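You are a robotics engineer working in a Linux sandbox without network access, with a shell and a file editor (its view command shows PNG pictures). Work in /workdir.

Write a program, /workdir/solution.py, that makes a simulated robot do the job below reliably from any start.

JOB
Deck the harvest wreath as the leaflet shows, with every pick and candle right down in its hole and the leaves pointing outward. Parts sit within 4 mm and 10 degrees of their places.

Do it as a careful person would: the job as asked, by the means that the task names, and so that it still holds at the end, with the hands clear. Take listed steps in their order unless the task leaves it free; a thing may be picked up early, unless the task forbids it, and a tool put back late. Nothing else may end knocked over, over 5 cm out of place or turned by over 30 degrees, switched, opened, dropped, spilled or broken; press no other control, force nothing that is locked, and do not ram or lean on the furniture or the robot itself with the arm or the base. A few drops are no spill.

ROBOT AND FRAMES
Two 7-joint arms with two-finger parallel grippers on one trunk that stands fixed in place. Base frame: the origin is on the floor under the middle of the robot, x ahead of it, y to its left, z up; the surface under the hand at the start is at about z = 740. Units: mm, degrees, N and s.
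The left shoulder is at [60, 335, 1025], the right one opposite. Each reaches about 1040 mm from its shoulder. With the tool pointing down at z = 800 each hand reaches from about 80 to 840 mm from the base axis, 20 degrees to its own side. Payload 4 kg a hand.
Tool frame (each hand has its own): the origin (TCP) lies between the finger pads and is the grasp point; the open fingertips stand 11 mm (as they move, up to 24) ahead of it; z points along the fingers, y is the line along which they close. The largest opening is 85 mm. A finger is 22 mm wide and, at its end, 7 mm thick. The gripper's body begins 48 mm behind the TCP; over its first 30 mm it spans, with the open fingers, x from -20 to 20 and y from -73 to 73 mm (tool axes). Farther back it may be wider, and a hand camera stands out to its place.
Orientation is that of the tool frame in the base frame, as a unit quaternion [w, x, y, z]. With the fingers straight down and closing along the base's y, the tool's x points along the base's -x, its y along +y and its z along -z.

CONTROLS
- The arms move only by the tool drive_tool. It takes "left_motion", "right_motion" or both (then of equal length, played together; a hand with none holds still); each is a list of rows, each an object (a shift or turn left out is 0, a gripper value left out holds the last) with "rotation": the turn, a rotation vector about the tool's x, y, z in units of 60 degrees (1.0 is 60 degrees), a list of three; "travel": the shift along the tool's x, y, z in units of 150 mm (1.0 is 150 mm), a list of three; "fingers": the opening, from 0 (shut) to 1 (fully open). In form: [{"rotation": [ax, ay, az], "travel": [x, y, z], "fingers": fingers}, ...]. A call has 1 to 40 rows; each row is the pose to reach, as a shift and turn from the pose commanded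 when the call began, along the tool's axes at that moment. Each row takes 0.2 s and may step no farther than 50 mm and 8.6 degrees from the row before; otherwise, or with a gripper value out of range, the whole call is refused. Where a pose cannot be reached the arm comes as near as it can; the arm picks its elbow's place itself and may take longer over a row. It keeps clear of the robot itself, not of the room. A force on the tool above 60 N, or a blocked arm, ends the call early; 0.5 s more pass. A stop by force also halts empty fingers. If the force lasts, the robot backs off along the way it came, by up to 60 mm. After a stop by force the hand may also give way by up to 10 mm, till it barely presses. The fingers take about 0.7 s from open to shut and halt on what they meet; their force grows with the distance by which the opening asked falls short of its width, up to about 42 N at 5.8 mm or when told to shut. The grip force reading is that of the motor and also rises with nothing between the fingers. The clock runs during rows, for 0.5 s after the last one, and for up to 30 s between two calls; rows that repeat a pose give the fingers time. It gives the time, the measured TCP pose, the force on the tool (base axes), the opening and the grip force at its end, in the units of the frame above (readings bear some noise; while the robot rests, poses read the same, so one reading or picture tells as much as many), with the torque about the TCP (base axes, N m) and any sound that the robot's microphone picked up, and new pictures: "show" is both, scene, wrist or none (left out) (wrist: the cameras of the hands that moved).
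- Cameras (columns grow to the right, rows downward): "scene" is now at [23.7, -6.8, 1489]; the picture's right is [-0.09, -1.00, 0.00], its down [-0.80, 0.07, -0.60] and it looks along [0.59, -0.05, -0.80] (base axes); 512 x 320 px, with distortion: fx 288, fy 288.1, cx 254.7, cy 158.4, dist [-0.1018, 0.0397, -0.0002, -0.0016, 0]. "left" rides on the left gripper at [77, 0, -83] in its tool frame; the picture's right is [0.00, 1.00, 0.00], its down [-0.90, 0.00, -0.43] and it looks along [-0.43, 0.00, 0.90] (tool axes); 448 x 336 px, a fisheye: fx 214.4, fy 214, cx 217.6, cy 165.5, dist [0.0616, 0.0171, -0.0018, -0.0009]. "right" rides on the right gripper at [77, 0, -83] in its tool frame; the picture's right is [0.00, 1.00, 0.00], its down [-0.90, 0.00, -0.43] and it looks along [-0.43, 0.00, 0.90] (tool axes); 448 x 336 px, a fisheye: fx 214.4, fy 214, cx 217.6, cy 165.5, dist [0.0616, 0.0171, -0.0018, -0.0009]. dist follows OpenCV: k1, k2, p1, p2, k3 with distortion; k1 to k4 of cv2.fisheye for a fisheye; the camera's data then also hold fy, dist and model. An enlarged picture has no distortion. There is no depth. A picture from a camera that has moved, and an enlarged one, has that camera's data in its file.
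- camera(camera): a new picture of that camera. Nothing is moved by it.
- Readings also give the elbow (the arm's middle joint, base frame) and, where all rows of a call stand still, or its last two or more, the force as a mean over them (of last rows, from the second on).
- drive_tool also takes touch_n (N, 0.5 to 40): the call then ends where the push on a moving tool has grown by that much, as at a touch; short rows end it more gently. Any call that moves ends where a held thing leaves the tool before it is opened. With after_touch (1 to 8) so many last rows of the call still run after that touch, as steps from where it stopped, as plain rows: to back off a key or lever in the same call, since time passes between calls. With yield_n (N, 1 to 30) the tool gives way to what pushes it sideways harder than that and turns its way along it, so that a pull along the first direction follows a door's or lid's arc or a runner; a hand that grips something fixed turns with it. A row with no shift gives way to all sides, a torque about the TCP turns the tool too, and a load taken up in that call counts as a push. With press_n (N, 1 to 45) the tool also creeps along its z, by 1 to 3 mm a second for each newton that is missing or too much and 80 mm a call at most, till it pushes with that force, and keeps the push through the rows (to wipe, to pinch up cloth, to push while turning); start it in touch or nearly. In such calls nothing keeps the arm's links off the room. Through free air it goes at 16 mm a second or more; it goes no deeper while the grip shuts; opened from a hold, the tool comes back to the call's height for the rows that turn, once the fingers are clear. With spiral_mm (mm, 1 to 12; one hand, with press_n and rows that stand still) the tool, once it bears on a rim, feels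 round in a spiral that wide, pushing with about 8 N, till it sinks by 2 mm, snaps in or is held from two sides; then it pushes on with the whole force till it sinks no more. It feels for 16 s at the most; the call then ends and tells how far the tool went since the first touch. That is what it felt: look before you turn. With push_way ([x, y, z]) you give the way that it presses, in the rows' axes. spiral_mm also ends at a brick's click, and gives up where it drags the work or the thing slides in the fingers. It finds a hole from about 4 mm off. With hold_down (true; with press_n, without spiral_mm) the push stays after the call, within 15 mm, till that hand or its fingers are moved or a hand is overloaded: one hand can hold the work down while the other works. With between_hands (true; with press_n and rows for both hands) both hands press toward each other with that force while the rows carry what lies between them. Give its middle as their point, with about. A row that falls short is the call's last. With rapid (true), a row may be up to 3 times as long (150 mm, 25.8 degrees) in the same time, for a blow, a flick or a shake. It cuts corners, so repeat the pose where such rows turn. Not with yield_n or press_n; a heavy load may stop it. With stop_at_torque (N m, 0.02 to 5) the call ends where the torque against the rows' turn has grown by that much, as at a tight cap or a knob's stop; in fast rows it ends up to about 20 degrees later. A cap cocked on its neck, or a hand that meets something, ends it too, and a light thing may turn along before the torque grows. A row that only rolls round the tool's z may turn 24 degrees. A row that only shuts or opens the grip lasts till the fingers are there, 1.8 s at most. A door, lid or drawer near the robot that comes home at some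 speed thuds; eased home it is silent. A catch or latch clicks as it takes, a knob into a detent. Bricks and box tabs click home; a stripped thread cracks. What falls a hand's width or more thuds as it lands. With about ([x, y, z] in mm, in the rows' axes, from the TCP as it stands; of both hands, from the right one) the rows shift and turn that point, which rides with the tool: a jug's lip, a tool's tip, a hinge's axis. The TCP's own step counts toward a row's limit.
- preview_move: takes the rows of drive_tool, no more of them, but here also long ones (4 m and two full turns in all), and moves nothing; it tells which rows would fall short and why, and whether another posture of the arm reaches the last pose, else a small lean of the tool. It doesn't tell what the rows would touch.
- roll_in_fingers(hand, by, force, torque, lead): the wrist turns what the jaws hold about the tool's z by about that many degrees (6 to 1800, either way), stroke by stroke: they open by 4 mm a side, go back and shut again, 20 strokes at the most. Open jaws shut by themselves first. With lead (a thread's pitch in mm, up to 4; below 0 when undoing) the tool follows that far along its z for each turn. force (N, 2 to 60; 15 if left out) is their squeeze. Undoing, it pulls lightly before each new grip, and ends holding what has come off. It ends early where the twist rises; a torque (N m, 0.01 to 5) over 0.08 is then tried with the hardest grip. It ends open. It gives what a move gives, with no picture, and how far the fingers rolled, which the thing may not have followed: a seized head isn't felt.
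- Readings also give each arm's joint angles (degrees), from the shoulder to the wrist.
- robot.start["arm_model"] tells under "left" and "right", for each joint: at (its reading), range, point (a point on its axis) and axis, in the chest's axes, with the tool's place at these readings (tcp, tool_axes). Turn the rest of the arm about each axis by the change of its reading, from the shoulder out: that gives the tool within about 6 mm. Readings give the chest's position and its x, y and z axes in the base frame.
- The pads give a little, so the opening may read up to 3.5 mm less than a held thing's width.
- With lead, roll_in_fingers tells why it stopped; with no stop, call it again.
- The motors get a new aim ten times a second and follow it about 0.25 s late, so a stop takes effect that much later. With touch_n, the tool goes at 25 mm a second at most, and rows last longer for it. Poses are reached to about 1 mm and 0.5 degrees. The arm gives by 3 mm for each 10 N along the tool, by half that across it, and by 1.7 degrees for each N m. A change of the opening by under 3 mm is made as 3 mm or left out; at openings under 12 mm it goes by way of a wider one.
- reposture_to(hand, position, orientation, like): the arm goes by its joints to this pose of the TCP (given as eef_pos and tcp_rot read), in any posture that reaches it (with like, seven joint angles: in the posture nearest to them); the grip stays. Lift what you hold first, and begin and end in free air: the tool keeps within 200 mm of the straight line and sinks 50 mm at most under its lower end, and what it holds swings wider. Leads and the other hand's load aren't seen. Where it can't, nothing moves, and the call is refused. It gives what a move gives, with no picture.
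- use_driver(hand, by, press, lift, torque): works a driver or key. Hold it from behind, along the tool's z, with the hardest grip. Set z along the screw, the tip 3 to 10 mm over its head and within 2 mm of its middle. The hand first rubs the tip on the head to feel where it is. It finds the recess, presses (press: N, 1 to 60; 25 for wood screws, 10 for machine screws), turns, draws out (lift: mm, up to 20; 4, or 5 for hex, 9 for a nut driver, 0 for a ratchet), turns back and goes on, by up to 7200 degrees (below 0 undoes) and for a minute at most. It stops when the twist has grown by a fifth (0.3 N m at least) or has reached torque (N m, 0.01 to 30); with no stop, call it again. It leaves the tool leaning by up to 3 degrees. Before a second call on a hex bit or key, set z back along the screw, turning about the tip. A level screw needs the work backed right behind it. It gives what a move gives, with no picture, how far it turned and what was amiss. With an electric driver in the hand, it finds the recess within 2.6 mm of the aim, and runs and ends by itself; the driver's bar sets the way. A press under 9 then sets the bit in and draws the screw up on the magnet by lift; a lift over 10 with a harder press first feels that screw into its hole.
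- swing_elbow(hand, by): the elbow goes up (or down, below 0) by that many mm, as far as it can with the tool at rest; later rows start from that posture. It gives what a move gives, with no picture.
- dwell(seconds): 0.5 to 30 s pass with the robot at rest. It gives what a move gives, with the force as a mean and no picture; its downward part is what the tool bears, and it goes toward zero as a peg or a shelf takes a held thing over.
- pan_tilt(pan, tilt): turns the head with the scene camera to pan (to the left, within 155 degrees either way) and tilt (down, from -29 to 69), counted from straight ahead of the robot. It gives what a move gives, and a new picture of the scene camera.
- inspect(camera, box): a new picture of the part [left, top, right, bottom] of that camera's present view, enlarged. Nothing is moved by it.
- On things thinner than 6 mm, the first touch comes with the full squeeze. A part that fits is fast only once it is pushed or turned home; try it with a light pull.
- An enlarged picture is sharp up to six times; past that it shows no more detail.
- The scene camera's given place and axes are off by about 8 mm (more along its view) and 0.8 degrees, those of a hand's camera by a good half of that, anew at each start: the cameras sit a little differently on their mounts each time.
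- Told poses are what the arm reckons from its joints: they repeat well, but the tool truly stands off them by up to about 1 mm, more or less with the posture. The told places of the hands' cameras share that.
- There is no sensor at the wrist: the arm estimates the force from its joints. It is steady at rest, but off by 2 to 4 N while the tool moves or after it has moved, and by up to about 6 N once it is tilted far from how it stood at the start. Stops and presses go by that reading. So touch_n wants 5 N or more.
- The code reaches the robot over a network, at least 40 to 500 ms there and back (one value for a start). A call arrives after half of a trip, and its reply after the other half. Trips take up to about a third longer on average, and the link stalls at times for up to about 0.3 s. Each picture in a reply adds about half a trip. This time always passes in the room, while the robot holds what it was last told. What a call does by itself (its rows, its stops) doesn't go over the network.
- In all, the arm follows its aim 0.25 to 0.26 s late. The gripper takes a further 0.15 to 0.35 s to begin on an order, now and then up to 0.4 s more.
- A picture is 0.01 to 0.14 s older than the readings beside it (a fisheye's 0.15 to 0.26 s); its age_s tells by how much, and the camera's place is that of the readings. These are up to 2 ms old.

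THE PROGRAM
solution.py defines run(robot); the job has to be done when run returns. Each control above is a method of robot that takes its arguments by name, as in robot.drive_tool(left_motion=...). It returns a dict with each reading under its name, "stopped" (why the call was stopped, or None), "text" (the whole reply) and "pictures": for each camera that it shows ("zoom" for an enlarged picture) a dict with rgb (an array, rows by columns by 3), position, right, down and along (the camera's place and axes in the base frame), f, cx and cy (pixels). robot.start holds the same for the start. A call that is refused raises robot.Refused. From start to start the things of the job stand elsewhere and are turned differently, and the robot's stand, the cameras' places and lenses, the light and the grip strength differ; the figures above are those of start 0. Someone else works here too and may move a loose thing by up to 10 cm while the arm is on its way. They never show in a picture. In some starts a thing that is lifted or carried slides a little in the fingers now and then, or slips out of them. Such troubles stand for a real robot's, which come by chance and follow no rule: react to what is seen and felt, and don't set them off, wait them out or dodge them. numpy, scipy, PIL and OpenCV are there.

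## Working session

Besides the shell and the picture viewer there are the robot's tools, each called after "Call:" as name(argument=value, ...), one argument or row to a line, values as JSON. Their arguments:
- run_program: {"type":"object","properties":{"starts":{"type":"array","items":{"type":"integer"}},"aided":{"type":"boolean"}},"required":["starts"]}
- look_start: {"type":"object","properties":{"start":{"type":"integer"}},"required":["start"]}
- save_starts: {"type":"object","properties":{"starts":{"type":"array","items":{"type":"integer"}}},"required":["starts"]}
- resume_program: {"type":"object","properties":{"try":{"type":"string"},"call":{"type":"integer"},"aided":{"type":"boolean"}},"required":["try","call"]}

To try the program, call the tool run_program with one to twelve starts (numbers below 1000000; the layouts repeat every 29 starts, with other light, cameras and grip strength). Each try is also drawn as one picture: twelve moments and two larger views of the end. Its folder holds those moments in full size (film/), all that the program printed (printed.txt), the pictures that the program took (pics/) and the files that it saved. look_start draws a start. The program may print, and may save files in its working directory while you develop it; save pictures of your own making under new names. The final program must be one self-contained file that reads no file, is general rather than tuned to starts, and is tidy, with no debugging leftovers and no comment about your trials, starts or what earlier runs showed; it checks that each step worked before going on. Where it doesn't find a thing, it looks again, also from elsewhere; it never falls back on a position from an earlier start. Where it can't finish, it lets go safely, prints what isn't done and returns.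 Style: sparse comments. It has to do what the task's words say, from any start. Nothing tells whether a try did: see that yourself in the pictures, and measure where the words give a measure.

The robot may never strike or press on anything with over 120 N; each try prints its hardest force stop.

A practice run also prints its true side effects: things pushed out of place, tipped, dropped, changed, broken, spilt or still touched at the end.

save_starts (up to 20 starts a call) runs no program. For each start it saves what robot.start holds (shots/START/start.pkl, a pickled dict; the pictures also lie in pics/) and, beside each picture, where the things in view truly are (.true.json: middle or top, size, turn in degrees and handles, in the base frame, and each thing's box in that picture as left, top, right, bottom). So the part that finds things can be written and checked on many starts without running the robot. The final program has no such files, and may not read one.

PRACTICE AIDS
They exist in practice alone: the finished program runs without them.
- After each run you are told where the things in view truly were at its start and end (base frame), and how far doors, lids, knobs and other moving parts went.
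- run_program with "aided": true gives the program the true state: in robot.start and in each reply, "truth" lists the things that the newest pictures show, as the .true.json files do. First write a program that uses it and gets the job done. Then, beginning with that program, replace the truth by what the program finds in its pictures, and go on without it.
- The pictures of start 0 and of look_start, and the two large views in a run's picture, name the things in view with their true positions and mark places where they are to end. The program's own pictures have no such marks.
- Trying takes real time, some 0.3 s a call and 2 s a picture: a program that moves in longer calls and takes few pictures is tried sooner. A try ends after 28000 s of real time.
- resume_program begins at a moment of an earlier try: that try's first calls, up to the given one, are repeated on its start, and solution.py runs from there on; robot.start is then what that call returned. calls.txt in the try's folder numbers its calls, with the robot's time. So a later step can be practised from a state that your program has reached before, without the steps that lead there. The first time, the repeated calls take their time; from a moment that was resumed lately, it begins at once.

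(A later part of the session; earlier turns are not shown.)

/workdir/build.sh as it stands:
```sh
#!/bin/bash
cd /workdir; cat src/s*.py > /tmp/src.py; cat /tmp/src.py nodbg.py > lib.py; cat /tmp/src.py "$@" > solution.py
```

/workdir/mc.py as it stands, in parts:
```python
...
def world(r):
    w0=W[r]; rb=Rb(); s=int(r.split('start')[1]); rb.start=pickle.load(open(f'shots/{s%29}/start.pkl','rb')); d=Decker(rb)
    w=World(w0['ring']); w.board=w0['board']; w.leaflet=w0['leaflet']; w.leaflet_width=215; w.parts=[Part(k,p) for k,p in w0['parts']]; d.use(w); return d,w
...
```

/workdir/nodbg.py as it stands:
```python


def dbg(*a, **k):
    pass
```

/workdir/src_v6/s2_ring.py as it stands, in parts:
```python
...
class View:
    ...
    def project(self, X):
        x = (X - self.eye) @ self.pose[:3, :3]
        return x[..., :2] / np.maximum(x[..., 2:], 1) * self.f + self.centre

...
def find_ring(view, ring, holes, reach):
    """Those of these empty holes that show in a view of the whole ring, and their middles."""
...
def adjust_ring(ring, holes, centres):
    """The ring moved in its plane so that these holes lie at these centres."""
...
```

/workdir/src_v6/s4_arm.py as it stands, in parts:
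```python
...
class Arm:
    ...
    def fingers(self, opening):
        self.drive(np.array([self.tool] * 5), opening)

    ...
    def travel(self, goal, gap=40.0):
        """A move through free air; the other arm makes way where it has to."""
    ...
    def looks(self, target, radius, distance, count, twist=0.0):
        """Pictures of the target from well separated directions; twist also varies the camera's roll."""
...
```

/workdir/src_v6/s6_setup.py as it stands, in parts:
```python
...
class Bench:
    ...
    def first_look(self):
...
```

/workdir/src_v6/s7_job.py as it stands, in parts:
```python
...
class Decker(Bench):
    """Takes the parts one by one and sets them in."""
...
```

```bash
cd /workdir && cat src/s3_parts.py; cat dev.py; cat calext.py calres.py heldcmp.py
```

```text
# ---------------------------------------------------------------- parts in pictures

# Each material from its shadow to its highlight, and how far it strays in redness and blueness.
SHADES = {
    'orange': ([(105, 52, 13), (200, 105, 31), (235, 156, 76), (255, 195, 115)], (0.07, 0.12)),
    'white': ([(110, 96, 72), (199, 183, 154), (230, 227, 212), (255, 255, 250)], (0.03, 0.045)),
    'stem': ([(45, 38, 18), (108, 95, 55), (160, 148, 98)], (0.1, 0.16)),
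    'cone': ([(25, 14, 6), (59, 40, 26), (115, 83, 58), (170, 126, 92)], (0.055, 0.065)),
    'red': ([(110, 38, 25), (199, 71, 47), (226, 98, 62), (250, 135, 105)], (0.12, 0.11)),
    'yellow': ([(120, 88, 22), (226, 174, 58), (250, 212, 85), (255, 248, 135)], (0.06, 0.13)),
    'sleeve': ([(45, 31, 21), (89, 64, 47), (141, 102, 79), (175, 130, 100)], (0.035, 0.035)),
    'wax': ([(95, 70, 33), (163, 128, 67), (213, 176, 100), (250, 228, 145), (255, 254, 205), (255, 255, 232)],
            (0.04, 0.06)),
    'pin': ([(80, 63, 42), (201, 170, 124), (250, 220, 165), (255, 245, 200)], (0.035, 0.04)),
    'rack': ([(80, 58, 32), (125, 93, 56), (229, 191, 131), (255, 228, 166), (255, 248, 190)], (0.035, 0.05)),
    'table': ([(30, 35, 28), TABLE, (190, 210, 190)], (0.03, 0.03)),
    'moss': ([(30, 32, 17), MOSS, (175, 180, 105)], (0.03, 0.05)),
}
TONE_FIRST, TONE_STEP, TONE_BINS = np.array([-0.4, -1.9, 2.2]), np.array([0.025, 0.035, 0.1]), (76, 64, 38)
SURE = 2.5


def tone_bins(rgb):
    index = np.round((tones(rgb) - TONE_FIRST) / TONE_STEP).astype(int)
    return np.ravel_multi_index(np.moveaxis(index, -1, 0), TONE_BINS, mode='clip')


def density(bins, spread):
    counts = np.bincount(bins.ravel(), minlength=np.prod(TONE_BINS)).reshape(TONE_BINS).astype(np.float32)
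    return gaussian_filter(counts / max(bins.size, 1), spread / TONE_STEP, mode='constant').ravel()


@lru_cache(maxsize=None)
def material(colour):
    shades, spread = SHADES[colour]
    run = np.concatenate([np.geomspace(a, b, 40) for a, b in zip(shades, shades[1:])])
    return density(tone_bins(run), np.array([*spread, 0.12]))


def odds_maps(view, colours, context):
    """For each material, the log odds that a pixel shows it rather than what the context shows."""
    bins = tone_bins(view.rgb)
    usual = density(bins[(view.open > 0) & context], np.array([0.025, 0.035, 0.1])) + 1e-5
    maps = {}
    for colour in colours:
        others = 0.02 * sum(material(other) for other in SHADES if other != colour)
        odds = np.clip(np.log((material(colour) + 5e-7) / (usual + others)), -SURE, SURE)
        maps[colour] = odds[bins] * view.open
    return maps


class Sight:
    """A close-up of one part, ready for comparing it with the part's shape."""

    def __init__(self, view, shape, middle, grain, slack=0.3):
        self.view = view.close_up(middle, shape.radius + 22, grain)
        self.shape, self.grain, self.slack = shape, grain, slack
        apart = norm(lattice(*[np.arange(len(self.view.rgb))] * 2) - self.view.centre, axis=-1) * grain
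        maps = odds_maps(self.view, [p.colour for p in shape.pieces], apart > shape.radius + 3)
        self.odds = [maps[p.colour] for p in shape.pieces]
        self.stack = np.array([np.zeros_like(self.odds[0])] + self.odds)

    def outlines(self, pose, sunk):
        """The pieces' outlines from the farthest to the nearest; what is sunk in a hole is left out."""
        eye = (self.view.eye - pose[:3, 3]) @ pose[:3, :3]
        for i, piece in sorted(enumerate(self.shape.pieces), key=lambda item: item[1].nearness(eye)):
            if piece.vertices[-1, 2] > sunk + 4:
                X = carry(pose, np.maximum(piece.vertices, (-99, -99, sunk)))
                uv = self.view.project(X)
                order = cv2.convexHull(uv.astype(np.float32), returnPoints=False)[:, 0] if piece.convex else slice(None)
                yield i, X[order], uv[order]

    def paint(self, outlines):
        labels = np.zeros(self.view.open.shape, np.uint8)
        for i, _, uv in outlines:
            cv2.fillPoly(labels, [(uv * 8).astype(np.int32)], i + 1, shift=3)
        return labels.ravel()

    def evidence(self, pose, sunk):
        """The odds summed over the part's picture, per square mm."""
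        labels = self.paint(self.outlines(pose, sunk))
        inside = np.flatnonzero(labels)
        return self.stack.reshape(len(self.stack), -1)[labels[inside], inside].sum() * self.grain ** 2

    def edges(self, pose, sunk, reach):
        """Points of the outline with their normals, and how far (mm) and how surely the true edge lies from them."""
        outlines = list(self.outlines(pose, sunk))
        labels, found = self.paint(outlines).reshape(self.view.open.shape), []
        layer = np.zeros(5, np.float32)
        layer[[i + 1 for i, _, _ in outlines]] = np.arange(len(outlines)) + 1
        layers, s = layer[labels], np.linspace(-reach, reach, 25)
        for rank, (i, X, uv) in enumerate(outlines, 1):
            X, step = np.r_[X, X[:1]], np.roll(uv, -1, 0) - uv
            run = np.r_[0, np.cumsum(norm(step, axis=1))] * self.grain
            at = np.arange(0.6, run[-1], 1.5)
            side = np.searchsorted(run, at) - 1
            P = X[side] + (X[side + 1] - X[side]) * ((at - run[side]) / np.diff(run)[side])[:, None]
            normals = unit(step[side, ::-1] * (1, -1)) * np.sign(cv2.contourArea(uv.astype(np.float32), True))
            lines = self.view.project(P)[:, None] + normals[:, None] * np.r_[s, -0.9, 1.2][:, None] / self.grain
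            within, beyond = lookup(layers, lines[:, -2:]).T
            keep = (within == rank) & (beyond <= rank - 1) & (lookup(self.view.open, lines[:, -2:]).min(1) > 0)
            if sunk and self.shape.pieces[i].colour == 'wax':
                # A hole's rim has nearly the colour of the wax.
                collar = carry(pose, sunk * UP)
                off_rim = norm(self.view.on_plane(lines[:, 12], collar[2]) - collar, axis=1) > 16
                keep &= off_rim | (P[:, 2] > collar[2] + 50)
            lines = lines[keep, :-2]
            if not len(lines):
                continue
            odds, seen = lookup(self.odds[i], lines), lookup(self.view.open, lines)
            slope = norm(np.gradient(lookup(self.view.rgb, lines), axis=1), axis=2) * seen
            score = (np.cumsum(odds, 1) - odds / 2) * 0.3 + 3 * slope / (slope.max(1, keepdims=True) + 6 * reach / 4)
            weights = np.exp(score - score.max(1, keepdims=True))
            weights /= weights.sum(1, keepdims=True)
            offset = weights @ s
            scatter = np.sqrt(np.maximum(weights @ s ** 2 - offset ** 2, 0))
            doubt = np.hypot(scatter + 9 * np.maximum(np.abs(offset) - 0.8 * reach, 0), self.shape.pieces[i].rough)
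            found.append((P[keep], normals[keep], offset, doubt))
        return [np.concatenate(column) for column in zip(*found)] if found else None


def refine(sights, pose, sunk=0.0, reaches=(7, 5, 4, 3, 2.5, 2, 2), trust=None):
    """The pose at which the part's outlines lie on the edges in all sights, and the share that does in each.

    With trust (three mm, three degrees) the first pose counts as a measurement that is so good.
    """
    shape = sights[0].shape
    shares, drift = np.zeros(len(sights)), np.zeros(6 + 2 * len(sights))
    spread = np.r_[(5, 5, 5, 8.6, 8.6, 8.6) if trust is None else trust] * np.repeat((1, np.pi / 180), 3)
    prior = np.diag(1 / np.r_[spread, np.repeat([sight.slack for sight in sights], 2)] ** 2)
    for reach in reaches:
        middle, found = carry(pose, shape.middle if trust is None else shape.anchor), []
        for k, sight in enumerate(sights):
            edges = sight.edges(pose, sunk, reach)
            if edges is not None:
                X, normals, offset, sigma = edges
                view = sight.view
                x = carry(inv(view.pose), X)
                push = np.c_[normals, -(normals * x[:, :2]).sum(1) / x[:, 2]] @ view.pose[:3, :3].T
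                push *= view.f * sight.grain / x[:, 2:]
                row = np.zeros((len(X), 6 + 2 * len(sights)))
                row[:, :6], row[:, 6 + 2 * k:8 + 2 * k] = np.c_[push, np.cross(X - middle, push)], normals
                found.append((row, offset, sigma))
                shares[k] = np.mean((np.abs(offset) < 0.7 + sigma) & (sigma < 1.3))
        if not found:
            break
        J, miss, sigma = map(np.concatenate, zip(*found))
        step = np.zeros(J.shape[1])
        for k in range(4):
            weights = 0.1 / sigma ** 2 / (1 + ((miss - J @ step) / (sigma + reach / (2 + 3 * k))) ** 2) ** 2
            step = np.linalg.solve(J.T @ (J * weights[:, None]) + prior, J.T @ (weights * miss) - prior @ drift)
        if trust is not None:
            drift[:6] += step[:6]
        pose = frame(turn(np.degrees(step[3:6])), middle + step[:3]) @ shift(-middle) @ pose
    return pose, shares


@lru_cache(maxsize=None)
def orientations(is_round):
    if is_round:
        return pointing(directions(260))
    return (pointing(directions(110))[:, None] @ spin(2, np.arange(0, 360, 20.0))).reshape(-1, 4, 4)


def spot_parts(views, kinds, world):
    """For each kind, the places where several views show its colour, the likeliest first."""
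    grid = lattice(np.arange(-480, 300, 5), np.arange(-640, 640, 5), np.arange(-6, 76, 5))
    X = carry(world.board, grid).astype(np.float32)
    seen, votes = np.zeros(X.shape[:3], np.float32), np.zeros((len(kinds),) + X.shape[:3], np.float32)
    for view in views:
        shown = view.shows(X)
        if not shown.any():
            continue
        uv, scale = view.project(X[shown]), view.f / np.median(view.depth(X[shown]))
        maps = odds_maps(view, [SHAPES[kind].pieces[0].colour for kind in kinds], True)
        seen += shown
        for kind, odds, vote in zip(kinds, maps.values(), votes):
            blobs = cv2.GaussianBlur((odds > 0.3).astype(np.float32), (0, 0), SHAPES[kind].blob * scale)
            vote[shown] += np.log(lookup(blobs, uv) + 0.03)
    for kind, vote in zip(kinds, votes):
        score = np.exp(vote / np.maximum(seen, 1)) * (seen > 1)
        peaks = (score > 0.25) & (score == maximum_filter(score, 5))
        spots = X[peaks][np.argsort(-score[peaks])].astype(float)
        bulk = -SHAPES[kind].distance(SHAPES[kind].middle[None])[0]
        yield kind, spots[(world.fixed_distance(spots) > bulk - 7) & (world.leaflet_distance(spots) > 6)]


def best_views(views, middle, radius):
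    """Up to four views that show this ball whole, sharply and from different sides."""
    shown = {view: view.shows(middle + radius * directions(30)).mean() for view in views}
    left, chosen = [view for view in views if shown[view] > 0.55], []
    while left and len(chosen) < 4:
        def worth(view):
            apart = min([angle(view.eye - middle, other.eye - middle) for other in chosen] + [35])
            return shown[view] ** 4 * (apart + 8) * np.sqrt(view.f / view.depth(middle))
        chosen.append(max(left, key=worth))
        left.remove(chosen[-1])
    return [view for i, view in enumerate(chosen) if i < 2 or shown[view] > 0.8]


def centred(sights, middle):
    """The point that lies in the middle of the part's colour in all sights."""
    for _ in range(4):
        A, b = 0.01 * np.eye(3), 0.01 * middle
        for sight in sights:
            uv = np.argwhere(sight.odds[0] > 0.3)[:, ::-1]
            weights = np.exp(-(norm(uv - sight.view.project(middle), axis=1) * sight.grain / 24) ** 4)
            if weights.sum() > 20:
                ray = sight.view.rays(weights @ uv / weights.sum())
                across = np.eye(3) - np.outer(ray, ray)
                A, b = A + across, b + across @ sight.view.eye
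        middle = np.linalg.solve(A, b)
    return middle


def wick_contrast(sight, pose):
    """How clearly a bright thread stands out from the top of a candle at this pose."""
    thread = carry(pose, np.outer(np.arange(89.5, 94), UP))
    across = np.outer(np.arange(-4, 4.1, 0.5), unit(np.cross(pose[:3, 2], thread[0] - sight.view.eye)))
    blue = sight.view.sample(thread + across[:, None])[..., 2]
    return np.median(np.minimum(blue[4:-4] - blue[:-8], blue[4:-4] - blue[8:]), axis=1).max()


def right_way_round(sights, pose):
    """The pose; for a candle, turned end for end if the wick shows at what was taken for its foot."""
    if sights[0].shape is not SHAPES['candle']:
        return pose
    reversed_pose = pose @ shift(85 * UP) @ spin(0, 180.0)
    lead = np.mean([wick_contrast(sight, reversed_pose) - wick_contrast(sight, pose) for sight in sights])
    return refine(sights, reversed_pose)[0] if lead > 10 else pose


def fit_part(views, kind, middle, world, guesses=()):
    """The part of this kind that best explains the views near that place, or None."""
    shape = SHAPES[kind]
    views = best_views(views, middle, 0.8 * shape.radius)
    if len(views) < 2:
        return None
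    coarse = [Sight(view, shape, middle, 1.3) for view in views]
    if not shape.round:
        middle = centred(coarse, middle)
    poses = shift(middle) @ orientations(shape.round) @ shift(-shape.middle)
    gaps = world.fixed_distance(carry(poses, shape.surface[::9]).reshape(-1, 3))
    poses = poses[gaps.reshape(len(poses), -1).min(1) > -11]
    scores = np.array([sum(sight.evidence(pose, 0) for sight in coarse) for pose in poses])
    starts = list(guesses) + world.seats_near(shape, middle)
    for _ in range(4 if shape.round else 7):
        if len(poses) and scores.max() > 0:
            starts.append(poses[scores.argmax()])
            other = shape.turned_by(poses, starts[-1]) > 35
            poses, scores = poses[other], scores[other]
    fine = [Sight(view, shape, middle, 0.5) for view in views]
    poses = [refine(fine, pose, world.sunk(pose))[0] for pose in starts]
    fits = [judged(fine, kind, right_way_round(fine, pose), world) for pose in poses]
    return max(fits, key=lambda part: part.evidence, default=None)


def judged(sights, kind, pose, world):
    """The part at this pose, with how well the pictures and the things around it bear that out."""
    sunk, surface = world.sunk(pose), SHAPES[kind].surface
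    pose, shares = refine(sights, pose, sunk, (2,))
    gap = world.fixed_distance(carry(pose, surface[surface[:, 2] > (sunk + 3 if sunk else -1)])).min()
    astray = max(-gap - 2.5, 0) + (0 if sunk else max(gap - 4, 0))
    colours = np.mean([sight.evidence(pose, sunk) for sight in sights]) / SURE
    evidence = colours + 400 * shares.mean() - 25 * astray - 8 * astray ** 2
    return Part(kind, pose, shares.mean(), evidence)


# ---- dev only
import pickle, time, traceback
np.set_printoptions(precision=2,suppress=True,linewidth=220)
LOG=[]; FITS=[]; OUT=open('dbg.txt','w'); STATE={}
def pack(v):
    return dict(jpg=cv2.imencode('.jpg',np.clip(v.rgb,0,255).astype(np.uint8),[1,97,cv2.IMWRITE_JPEG_SAMPLING_FACTOR,cv2.IMWRITE_JPEG_SAMPLING_FACTOR_444])[1],f=v.f,centre=v.centre,pose=v.pose.copy(),open=cv2.imencode('.png',v.open)[1])
HELD=[]
def dbg(*a,view=None,quiet=False,held=None):
    t=STATE['d'].arms[0].readings['t']
    if t>STATE.get('tmax',2200): STATE['tmax']=1e9; raise SystemError('dev time limit')
    if held is not None: HELD.append(dict(tag=a[0],t=t,kind=held[0].held.kind,side=held[0].side,tool=held[0].tool,prior=held[1].copy(),pose=held[2].copy(),truth=STATE.get('truth'),f=len(FITS)))
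    if view is not None:
        s,pose,sunk=view; kind=[k for k in SHAPES if SHAPES[k] is s.shape][0]
        FITS.append(dict(view=pack(s.view),pose=pose,sunk=sunk,kind=kind,t=t,tag=a[0] if a else 'measure',slack=s.slack,grain=s.grain))
    if a:
        f=lambda x: ('%.2f'%x if isinstance(x,(float,np.floating)) else str(np.array(x)) if isinstance(x,list) else str(x))
        OUT.write(('#' if quiet else '')+'%5.0f c%3.0f v%d f%d '%(t,time.process_time(),len(LOG),len(FITS))+' '.join(map(f,a))+'\n'); OUT.flush()
_shoot=Arm.shoot
def shoot(self,target,radius):
    v=_shoot(self,target,radius)
    import sys
    tag=[f.name for f in traceback.extract_stack() if f.name not in('shoot','looks')][-1]
    LOG.append(dict(view=pack(v),side=self.side,target=np.array(target),radius=radius,t=self.readings['t'],tool=self.tool,other=self.other.tool,opening=self.opening,oopening=self.other.opening,tag=tag,error=self.error.copy()))
    return v
Arm.shoot=shoot
_init=Bench.__init__
def init(self,robot):
    STATE['d']=self; _init(self,robot)
    class R:
        def __getattr__(s,n): return getattr(robot,n)
        def inspect(s,**k):
            r=robot.inspect(**k); STATE['truth']=r.get('truth'); return r
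    for a in self.arms: a.robot=R()
    self.robot=R()
Bench.__init__=init
_tinit=Trouble.__init__
def tinit(self,*a): _tinit(self,*a); dbg('TROUBLE',*a)
Trouble.__init__=tinit
_call=Arm.call
def call(self,control,**k):
    def c(**k):
        r=control(**k)
        if r['stopped'] or 'reach' in r['text']: dbg('  stop',self.side,(r['stopped'] or '')[:90],'REACH' if 'reach' in r['text'] else '',self.tool[:3,3],quiet='touch_n' in k)
        return r
    return _call(self,c,**k)
Arm.call=call
_add=Bench.add
def add(self,p):
    r=_add(self,p)
    if p is not None and (not r or self.arms[0].readings['t']>STATE.get('surveyed',1e9)): dbg('add',r,p.kind,p.middle,p.tilt,p.quality,p.evidence)
    return r
Bench.add=add
_su=Bench.set_up
def set_up(self):
    _su(self); STATE['surveyed']=self.arms[0].readings['t']; w=self.world
    dbg('set up',w.ring[:3,3],heading(w.ring),len(w.parts),*[a.bias[:3,3] for a in self.arms],*[a.offset[:3,3] for a in self.arms])
    STATE['w0']=dict(ring=w.ring,board=w.board,leaflet=w.leaflet,parts=[(p.kind,p.pose) for p in w.parts])
Bench.set_up=set_up
_run=run
def run(robot):
    try:
        try: _run(robot)
        except SystemError as e: print(e); return
        d=STATE['d']
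        if 1:
            v=d.overview(carry(d.world.leaflet@spin(1,30.),np.array([0,0,150.])),260); cv2.imwrite('leaflet.jpg',np.clip(v.rgb,0,255).astype(np.uint8)[...,::-1])
            STATE['final']=[]
            for off,r in (((0,0,0),500),((0,-110,0),90),((0,110,0),90),((100,0,0),90),((-100,0,0),90)):
                d.overview(d.world.ring[:3,3]+off,r); STATE['final'].append(STATE.get('truth'))
            v=d.overview(d.world.ring[:3,3],230); cv2.imwrite('end.jpg',np.clip(v.rgb,0,255).astype(np.uint8)[...,::-1])
    finally:
        w=STATE['d'].world; dbg('END')
        pickle.dump(dict(log=LOG,fits=FITS,held=HELD,final=STATE.get('final'),w0=STATE.get('w0'),ring=w.ring,parts=[(p.kind,p.pose,p.hole) for p in w.parts]),open('log.pkl','wb'))
from off import *
import glob,sys
rows={}
for d in sorted(sum([glob.glob(f'runs/{r}_*') for r in sys.argv[2:]],[])):
    try: L=pickle.load(open(d+'/log.pkl','rb')); ring=L['w0']['ring']
    except Exception: continue
    fin=[t for f in L['final'] for t in f if 'ring' in t['name']][0]
    S=[]
    for i,e in enumerate(L['log']):
        if e['tag']!='calibrate': continue
        v=unj(e['view']); holes,c=find_ring(v,ring,range(16),110)
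        if len(holes)<11: continue
        uv=v.project(c); v.rgb=v.open=None
        S.append((e['side'],v,holes,uv,e['tool'],e['t']))
    rows[d[5:]]=dict(ring=ring,S=S,true=fin['centre'],err={e['side']:e['error'] for e in L['log']})
pickle.dump(rows,open(sys.argv[1],'wb'))
from off import *
import sys
R={**pickle.load(open('/tmp/c1.pkl','rb')),**pickle.load(open('/tmp/c2.pkl','rb'))}
def resid(S,ring,error):
    out=[]
    for view,holes,uv in S:
        seen=carry(inv(view.pose@error),(ring@HOLES[holes])[:,:3,3]); miss=seen[:,:2]-(uv-view.centre)/view.f*seen[:,2:]
        out.append(np.r_[miss.mean(0),(miss-miss.mean(0)).std()])
    return np.array(out)
if __name__=='__main__':
  for k in sys.argv[1:]:
    r=R[k]; print(k,r['true'])
    for side in('left','right'):
        S=[s[1:4] for s in r['S'] if s[0]==side]
        for sub in ([S[:4]] + ([S[-4:],S] if len(S)>4 else [])):
            ring,err,miss=calibrate(sub,r['ring'])
            np.set_printoptions(precision=2)
            print(' ',side,len(sub),ring[:3,3],err[:3,3],Rotation.from_matrix(err[:3,:3]).as_rotvec(degrees=True),round(miss,2),resid(S,ring,err).round(1).tolist())
from off import *
import sys
L=runlog(sys.argv[1]); C=dict(orange=26.3,white=26.3,cone=34.5,candle=43.5)
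for h in L['held']:
    if float(sys.argv[2])<h['t']<float(sys.argv[3]):
        nm=SHAPES[h['kind']].name.split()[-1 if h['kind'] in('cone','candle') else 0]
        tr=[t for t in (h['truth'] or []) if nm in t['name']]
        P=h['tool']@h['pose']; c=carry(P,C.get(h['kind'],30)*UP)
        t=min(tr,key=lambda t:norm(t['centre']-c)) if tr else None
        print(h['tag'],round(h['t']),'f',h['f'],h['side'],h['kind'],c,angle(P[:3,2],UP).round(1),'inhand z',h['pose'][:3,2].round(2).tolist(),'tool',angle(h['tool'][:3,2],-UP).round(),None if t is None else (t['centre'],t['tilt']))
```

```bash
cd /workdir && export OMP_NUM_THREADS=1 && python final.py && cp solution.py final_v6.py && ls /tmp/c1.pkl /tmp/c2.pkl && python calres.py 037_start1014 037_start1028; cat calres2.py; cat off.py show.sh
```

```text
undefined set()
2024 lines; 0 over 130; 0 over 120; max 120
/tmp/c1.pkl
/tmp/c2.pkl
037_start1014 [605.0, -15.0, 762.0]
  left 4 [604.99 -14.78 775.95] [-1.82  4.15  2.2 ] [-0.43 -0.45  0.3 ] 0.5 [[0.0, -0.5, 0.1], [0.1, 0.0, 0.0], [-0.1, 0.3, 0.1], [0.0, 0.1, 0.1]]
  right 4 [607.93 -15.83 773.67] [2.08 0.78 1.77] [-0.64  0.07 -0.44] 4.26 [[-4.3, -0.0, 0.1], [0.3, 3.1, 0.2], [0.2, 0.1, 0.1], [-1.5, -0.2, 0.1], [-2.5, -2.6, 0.3]]
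  right 4 [608.34 -14.73 775.9 ] [-0.84  0.4  -0.58] [-0.74  0.1  -0.44] 2.5 [[0.0, 1.9, 0.4], [1.9, 1.8, 0.2], [2.5, 0.0, 0.1], [-0.3, 0.0, 0.1], [-0.2, -0.4, 0.2]]
  right 5 [607.39 -14.33 775.15] [0.12 1.92 0.44] [-0.58  0.1  -0.51] 1.41 [[-0.5, -0.2, 0.2], [0.5, 1.4, 0.4], [1.1, 0.1, 0.2], [-0.4, 0.2, 0.1], [-0.1, -1.1, 0.2]]
037_start1028 [617.0, -128.0, 762.0]
  left 4 [ 616.32 -128.36  775.48] [0.83 4.84 3.75] [-0.05 -0.05  0.5 ] 0.53 [[0.2, 0.1, 0.1], [-0.0, 0.1, 0.1], [-0.2, -0.0, 0.1], [-0.0, -0.1, 0.0]]
  right 4 [ 620.44 -129.64  775.49] [ 2.89 -4.35 -3.78] [ 0.1   0.12 -0.1 ] 3.28 [[-0.4, 0.1, 0.2], [2.6, 1.5, 0.1], [0.3, -0.2, 0.2], [-3.3, -2.1, 0.1], [-0.1, -3.5, 0.4], [-1.1, -2.0, 0.2]]
  right 4 [ 619.47 -130.87  773.78] [ 2.85 -5.36 -2.94] [0.21 0.21 0.07] 1.95 [[-1.4, 3.8, 0.4], [1.4, 4.1, 0.4], [1.6, 0.6, 0.2], [-2.0, 0.2, 0.1], [-0.2, -0.6, 0.1], [0.2, -0.2, 0.1]]
  right 6 [ 619.86 -130.1   773.86] [ 2.25 -5.4  -2.61] [ 0.17  0.18 -0.02] 2.92 [[-0.5, 2.7, 0.3], [2.3, 2.9, 0.2], [1.6, 0.4, 0.2], [-1.9, -0.0, 0.1], [-0.1, -1.3, 0.2], [0.2, -0.5, 0.1]]
from calres import *
np.set_printoptions(precision=2)
M={'left':[],'right':[]}
for k,r in R.items():
    for side in M:
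        S=[s[1:4] for s in r['S'] if s[0]==side]
        if len(S)>=4:
            ring,err,miss=calibrate(S[:4],r['ring']); M[side].append((round(miss,1),k))
for s in M: print(s,len(M[s]),np.percentile([m for m,_ in M[s]],[25,50,75,90]),sorted(M[s])[::-1][:8])
def pnp(view,holes,uv,ring):
    def f(x):
        seen=carry(inv(view.pose@frame(turn(x[3:]),x[:3])),(ring@HOLES[holes])[:,:3,3]); return (seen[:,:2]-(uv-view.centre)/view.f*seen[:,2:]).ravel()
    fit=least_squares(f,np.zeros(6),loss='soft_l1',f_scale=0.2); return fit.x,fit.fun.std()
for k in ('037_start1014','036_start1014','037_start1028','037_start1027'):
    r=R[k]; ring=calibrate([s[1:4] for s in r['S'] if s[0]=='left'][:4],r['ring'])[0]; print(k)
    for side,v,holes,uv,tool,t in r['S']:
        x,e=pnp(v,holes,uv,ring); print('  ',side,t,x,round(e,2),'hit',(x[:2]+np.radians([x[4],-x[3]])*300),'f',round(v.f),'tool',tool[:3,3].round(),round(heading(tool)),len(holes))
from sf import *
np.set_printoptions(precision=1,suppress=True,linewidth=200)
class Rb: pass
def offline(run,v=None):
    """Decker with the run's first world; arms posed as at view v"""
    s=int(run.split('start')[1]); L=runlog(run)
    rb=Rb(); rb.start=pickle.load(open(f'shots/{s%29}/start.pkl','rb')); d=Decker(rb)
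    w0=L['w0']; w=World(w0['ring']); w.board=w0['board']; w.leaflet=w0['leaflet']; w.leaflet_width=215; w.parts=[Part(k,p) for k,p in w0['parts']]; d.use(w)
    if v is not None:
        e=L['log'][v]
        for a in d.arms: put(a,e['tool'] if a.side==e['side'] else e['other'],e['opening'] if a.side==e['side'] else e['oopening'])
    return d,L
def put(a,T,opening=None,Q=None):
    x,y,z,w=Rotation.from_matrix(T[:3,:3]).as_quat(); r=a.readings
    r[a.side+'_tcp_rot']=[w,x,y,z]; r[a.side+'_eef_pos']=T[:3,3]; r[a.side+'_joint angles']=a.chain.solve(T[None])[0][0] if Q is None else Q
    if opening is not None: r[a.side+'_opening']=opening
show () 
{ 
    awk -v a=$2 -v b=$3 '{t=$1; sub("#","",t); if (t=="") t=$2; if (t+0>=a && t+0<=b) print}' runs/$1/dbg.txt | sed 's/  */ /g' | cut -c1-${4:-170}
}
```

```bash
cd /workdir && source show.sh; show 037_start1014 0 700 200 | head -120
```

```text
# 17 c 1 v2 f0 reposture left True [ 31. 40. 16. 63. -22. 75. -16.] [ 5. 46. -43. 61. 21. 75. -42.]
# 59 c 3 v7 f0 reposture right True [ 80. 57. 40. 62. 11. 72. -124.] [ 47. 58. -38. 61. 69. 96. -153.]
# 89 c 4 v11 f0 reposture right True [ -45. 44. -106. 127. 66. 76. 29.] [-17. 1. -39. 128. 22. 34. 80.]
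 141 c 6 v21 f0 add False white [ 787.37 -180.65 774.85] 49.01 0.35 39.61
 141 c 12 v21 f0 set up [606.65 -14.74 775.92] 0.04 16 [-0.33 0.07 0.36] [0.57 0.64 0.39] [ 1.67 0.05 -0.02] [-1.67 -0.05 0.02]
 141 c 12 v21 f0 PICK white [568.12 193.16 783.52] 0.46 left 0.46 [5.16] direct
# 156 c 12 v22 f1 confirm white 0.99 [-0.61 -0.08 -0.02] 0.46
# 163 c 12 v22 f1 grip 36.50 [-2. 0.3 1.2] [-0. -0.01 -0.22]
# 172 c 13 v22 f1 reposture right True [-56. 69. -63. 125. -19. 25. 119.] [-42. 53. -38. 126. -56. 43. 156.]
 182 c 13 v25 f1 measure [0.82 0.72 0.87] [2.11 1.7 0.2 ] 3.08
# 187 c 13 v26 f4 rims [ 9 11 12 13 14] [ 9 10 11 12 13 14] 0.31
# 187 c 13 v27 f5 own 0.79 0.27 0.10 [-0.21 -0.16 -0.14]
# 193 c 13 v27 f5 insert 12 -0.14 [ 0.06 -0.9 ] [ 0.6 -1.6 1.7]
# 199 c 13 v28 f6 confirm white 1.00 [ 0.44 -0.4 0.4 ] 0.45
 199 c 14 v28 f6 PICK orange [421.44 181.61 758.29] 109.81 left 11.27 [5.01] REST
# 210 c 14 v29 f7 confirm orange 0.93 [ 0.02 0.47 -0.02] 0.28
# 216 c 14 v29 f7 grip 36.70 [-1.3 0.6 -1. ] [ 0.23 0.44 -0.99]
 217 c 14 v29 f7 lay down
 257 c 16 v32 f7 add True orange [394.18 -6.64 757.88] 58.57 0.75 1150.44
 257 c 16 v32 f7 PICK orange [ 441.34 -224.08 769.31] 0.00 right 0.00 [16.54] direct
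# 267 c 16 v33 f8 confirm orange 1.00 [-0.42 0.69 0.07] 0.01
# 274 c 16 v33 f8 grip 36.70 [-0.4 -0.1 2. ] [ 0.34 -0.49 -0.3 ]
 291 c 17 v36 f8 measure [0.67 0.71 0.79] [-2.7 2.71 -2.05] 5.97
# 303 c 17 v36 f11 reposture right True [ 58. 38. 34. 88. -21. 55. -90.] [ 13. 43. -44. 86. 38. 61. -136.]
# 308 c 17 v37 f11 rims [ 6 7 8 9 11] [ 5 6 7 8 9 11] 0.35
# 308 c 17 v38 f12 own 0.78 0.89 0.28 [ 0.59 -0.18 0.59]
# 312 c 17 v38 f12 stop right stopped in row 5 (right hand): the force on the tool changed by as much as was asked; the [503.1 -16.2 823.91]
 313 c 17 v38 f12 insert 8 15.52 [-0.36 0.62] [-0.8 0.6 3.1]
# 324 c 17 v39 f12 reposture right True [ 6. 57. -77. 95. 57. 77. -2.] [ 16. 41. -47. 95. 34. 59. 16.]
 327 c 18 v41 f12 measure [0.95 0.63 0.83] [ 4.38 0.87 -2.06] 2.30
 327 c 18 v41 f15 lay down
 354 c 18 v44 f15 add True orange [ 388.11 -135.26 768.38] 0.00 0.66 964.66
 354 c 19 v44 f15 PICK white [ 571.11 -202.96 782.84] 0.00 right 0.00 [6.87] direct
# 365 c 19 v45 f16 confirm white 1.00 [0.29 0.09 0.02] 0.00
# 371 c 19 v45 f16 grip 37.20 [-1.5 -2.3 0.4] [0.91 0.71 0.07]
 376 c 19 v46 f16 rims [2 3 4 5 7] [2 3 4 5 6 7] 2.89
# 376 c 19 v47 f17 own 0.74 0.32 0.04 [-0.19 -0.2 -0.15]
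# 382 c 19 v47 f17 insert 4 -0.62 [ 0.15 -0.72] [-0.6 -2.4 4. ]
# 387 c 19 v48 f18 confirm white 1.00 [0.88 0.64 0.3 ] 0.63
 387 c 20 v48 f18 PICK orange [ 388.11 -135.26 768.38] 0.00 right 0.00 [32.67] direct
# 393 c 20 v49 f19 confirm orange 0.88 [ 0.23 1.29 -0.15] 0.00
# 399 c 20 v49 f19 grip 36.50 [0. 0.2 2.1] [-0.04 0.28 -0.26]
 409 c 21 v52 f19 measure [0.57 1. 0.82] [ 2.67 3.1 -3.56] 5.14
 409 c 21 v52 f22 lay down
 432 c 21 v55 f22 add True orange [ 391.06 -135.45 767.95] 0.00 0.64 931.80
 432 c 22 v55 f22 PICK orange [ 391.06 -135.45 767.95] 0.00 right 0.00 [31.81] direct
# 439 c 22 v56 f23 confirm orange 0.98 [-1. 0.06 0.05] 0.01
# 446 c 22 v56 f23 grip 36.70 [0.5 0.1 1.6] [-0.05 0.14 -0.18]
 455 c 22 v59 f23 measure [0.99 0.79 0.37] [-2.71 2.84 -3.34] 0.79
 461 c 23 v60 f26 rims [ 8 9 10 11] [ 8 9 10 11] 2.77
# 461 c 23 v61 f27 own 0.31 0.36 0.14 [0.28 0.03 0.22]
# 464 c 23 v61 f27 stop right stopped in row 6 (right hand): the force on the tool changed by as much as was asked; the [498.1 -11.9 822.31]
 466 c 23 v61 f27 insert 8 16.66 [0.31 0.46] [ 0.2 -0.1 1.9]
 476 c 23 v64 f27 measure [0.99 0.78 0.39] [-0.16 -0.17 -0.22] 0.32
# 482 c 24 v65 f30 rims [ 8 9 10 11] [ 3 7 8 9 10 11] 0.72
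# 482 c 24 v66 f31 own 0.35 0.41 0.17 [0.33 0.08 0.25]
# 485 c 24 v66 f31 stop right stopped in row 5 (right hand): the force on the tool changed by as much as was asked; the [499.5 -10.7 821.51]
 487 c 24 v66 f31 insert 8 16.84 [ 0.55 -0.12] [0.2 0. 1.7]
# 489 c 24 v66 f31 stop right stopped in row 4 (right hand): the force on the tool changed by as much as was asked; the [500.8 -10.5 821.71]
 491 c 24 v66 f31 insert 8 16.84 [1.65 0.08] [ 0.5 -0.5 1.6]
# 493 c 24 v66 f31 stop right stopped in row 5 (right hand): the force on the tool changed by as much as was asked; the [500.4 -9. 822.31]
 495 c 24 v66 f31 insert 8 16.74 [0.85 1.88] [-0.3 -0.6 1.7]
# 497 c 24 v66 f31 stop right stopped in row 5 (right hand): the force on the tool changed by as much as was asked; the [497.7 -9.7 821.71]
 499 c 24 v66 f31 insert 8 16.74 [-1.45 1.58] [0.1 0.3 1.1]
# 501 c 24 v66 f31 stop right stopped in row 5 (right hand): the force on the tool changed by as much as was asked; the [497.7 -11.8 822.31]
 503 c 24 v66 f31 insert 8 16.94 [-1.15 -0.72] [0.6 0.2 1.4]
# 505 c 24 v66 f31 stop right stopped in row 5 (right hand): the force on the tool changed by as much as was asked; the [499.5 -11.8 821.61]
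 507 c 24 v66 f31 insert 8 16.74 [ 0.55 -0.72] [ 0.4 -0.5 2.4]
 517 c 25 v69 f31 measure [0.99 0.81 0.41] [-0.41 -0.23 -0.02] 0.30
# 523 c 25 v70 f34 rims [ 8 9 10 11] [ 3 7 8 9 10 11] 0.21
 523 c 25 v71 f35 own 0.28 0.44 0.14 [0.35 0.07 0.27]
 531 c 26 v74 f35 measure [0.99 0.82 0.39] [ 0.17 0.3 -0.4 ] 0.18
# 537 c 26 v75 f38 rims [ 8 9 10 11] [ 8 9 10 11] 0.62
# 537 c 26 v76 f39 own 0.30 0.34 0.18 [0.27 0.06 0.21]
# 540 c 26 v76 f39 stop right stopped in row 5 (right hand): the force on the tool changed by as much as was asked; the [498. -11.1 821.51]
 542 c 26 v76 f39 insert 8 16.94 [-0.36 0.42] [0.4 0.2 2. ]
# 544 c 26 v76 f39 stop right stopped in row 5 (right hand): the force on the tool changed by as much as was asked; the [503.1 -12.9 821.01]
 546 c 26 v76 f39 insert 8 16.64 [ 4.44 -0.18] [ 0.1 -0.7 1. ]
# 548 c 26 v76 f39 stop right stopped in row 5 (right hand): the force on the tool changed by as much as was asked; the [501.8 -7.7 821.71]
 550 c 26 v76 f39 insert 8 17.04 [3.14 3.72] [-0.5 1.2 2.3]
# 552 c 26 v76 f39 stop right stopped in row 5 (right hand): the force on the tool changed by as much as was asked; the [497.1 -7.4 821.31]
 554 c 26 v76 f39 insert 8 16.94 [-0.96 4.52] [1. 0.4 1.3]
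# 556 c 26 v76 f39 stop right stopped in row 4 (right hand): the force on the tool changed by as much as was asked; the [493.5 -9.8 821.11]
 558 c 26 v76 f39 insert 8 17.04 [-4.86 2.42] [0.1 0.1 2.9]
# 560 c 26 v76 f39 stop right stopped in row 5 (right hand): the force on the tool changed by as much as was asked; the [494.3 -14.2 821.81]
 562 c 26 v76 f39 insert 8 17.04 [-5.06 -2.18] [ 0.5 -0.1 2.1]
# 564 c 26 v76 f39 stop right stopped in row 5 (right hand): the force on the tool changed by as much as was asked; the [497.7 -16.6 821.11]
 566 c 26 v76 f39 insert 8 16.94 [-0.76 -5.08] [-0.1 0.6 2. ]
# 570 c 26 v76 f39 insert 8 0.34 [ 4.04 -3.58] [-0.3 0.9 5.8]
# 576 c 26 v77 f40 confirm orange 1.00 [-0.79 0.73 0.22] 0.85
 576 c 27 v77 f40 PICK orange [394.18 -6.64 757.88] 58.57 right 19.11 [6.32] direct
# 580 c 27 v77 f40 reposture left True [-58. 75. -58. 131. -32. 24. 110.] [-45. 61. -36. 131. -62. 43. 141.]
# 596 c 27 v78 f41 confirm orange 1.00 [ 0.79 0.9 -0.06] 1.70
# 602 c 27 v78 f41 grip 36.70 [-0.7 0.5 1.3] [0.37 0.63 0.42]
 621 c 28 v81 f41 measure [1. 0.35 1. ] [ 2.88 -0.65 -2.37] 2.04
 626 c 28 v82 f44 rims [ 0 1 2 14 15] [ 0 1 2 3 13 14 15] 2.52
# 626 c 28 v83 f45 own 0.82 0.34 1.62 [-0.19 -1.18 0.09]
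# 630 c 28 v83 f45 stop right stopped in row 6 (right hand): the force on the tool changed by as much as was asked; the [699.8 -10.8 827.21]
 632 c 28 v83 f45 insert 0 16.05 [ 0.2 -0.71] [0.2 1.2 2. ]
 644 c 29 v86 f45 measure [0.38 0.21 0.99] [-1.87 1.07 2.93] 1.64
 650 c 29 v87 f48 rims [ 0 1 2 13 14 15] [ 0 1 2 3 13 14 15] 2.10
# 650 c 29 v88 f49 own 0.77 0.25 1.18 [ 0.14 -0.87 -0.01]
# 653 c 29 v88 f49 stop right stopped in row 6 (right hand): the force on the tool changed by as much as was asked; the [696.3 -9.2 827.81]
 655 c 29 v88 f49 insert 0 16.17 [-0.21 0.58] [-0.1 1.6 1.7]
# 658 c 29 v88 f49 stop right stopped in row 6 (right hand): the force on the tool changed by as much as was asked; the [698.1 -9.6 826.61]
 659 c 29 v88 f49 insert 0 16.27 [ 2.09 -0.42] [-0.1 1.1 2.1]
# 662 c 29 v88 f49 stop right stopped in row 6 (right hand): the force on the tool changed by as much as was asked; the [696.3 -7.7 826.91]
 663 c 29 v88 f49 insert 0 16.37 [0.89 1.48] [-1.6 1.5 0.8]
# 666 c 29 v88 f49 stop right stopped in row 5 (right hand): the force on the tool changed by as much as was asked; the [695.1 -8.1 827.71]
 667 c 29 v88 f49 insert 0 16.07 [-1.41 1.68] [-1.2 1.9 2.8]
# 670 c 29 v88 f49 stop right stopped in row 6 (right hand): the force on the tool changed by as much as was asked; the [694.7 -10.5 827.41]
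 671 c 29 v88 f49 insert 0 16.27 [-1.51 -1.32] [0.2 1.5 2. ]
# 674 c 29 v88 f49 stop right stopped in row 6 (right hand): the force on the tool changed by as much as was asked; the [696.8 -11. 827.91]
 676 c 29 v88 f49 insert 0 15.87 [ 0.79 -1.52] [-1.4 1.9 1.3]
 688 c 30 v91 f49 measure [0.42 0.22 0.93] [ 1.38 1.03 -1.85] 4.49
 695 c 30 v92 f52 rims [ 0 1 2 14 15] [ 0 1 2 3 13 14 15] 2.05
# 695 c 30 v93 f53 own 0.86 0.33 0.51 [ 0.21 -0.55 0.05]
# 698 c 30 v93 f53 stop right stopped in row 6 (right hand): the force on the tool changed by as much as was asked; the [695.7 -8.7 827.01]
 700 c 30 v93 f53 insert 0 16.22 [0.1 0.19] [0.2 2.3 3.3]
```

```bash
cd /workdir && cat > e5.py <<'EOF'

import pickle
def dbg(*a,**k): pass
def run(robot):
    d=Decker(robot)
    for arm in d.arms: arm.fingers(85)
    d.first_look()
    out=[]
    for arm in d.arms:
        arm.gain=None
        for dist,n in ((300,9),(240,5)):
            for view in arm.looks(d.world.ring[:3,3],145,dist,n,twist=0.3):
                holes,c=find_ring(view,d.world.ring,range(16),110)
                if len(holes)<11: continue
                d.world.ring=adjust_ring(d.world.ring,holes,c)
                out.append(dict(side=arm.side,f=view.f,centre=view.centre,pose=view.pose,holes=holes,uv=view.project(c),q=arm.joints,told=arm.told,t=arm.readings['t']))
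        arm.travel(arm.home)
    st={k:v for k,v in robot.start.items() if k!='pictures'}
    pickle.dump(dict(S=out,start=st,ring=d.world.ring,lens={s:{k:v for k,v in robot.start['pictures'][s].items() if k!='rgb'} for s in('left','right')}),open('cal.pkl','wb'))
    print(len(out))
EOF
./build.sh e5.py
```

```text
(no output)
```

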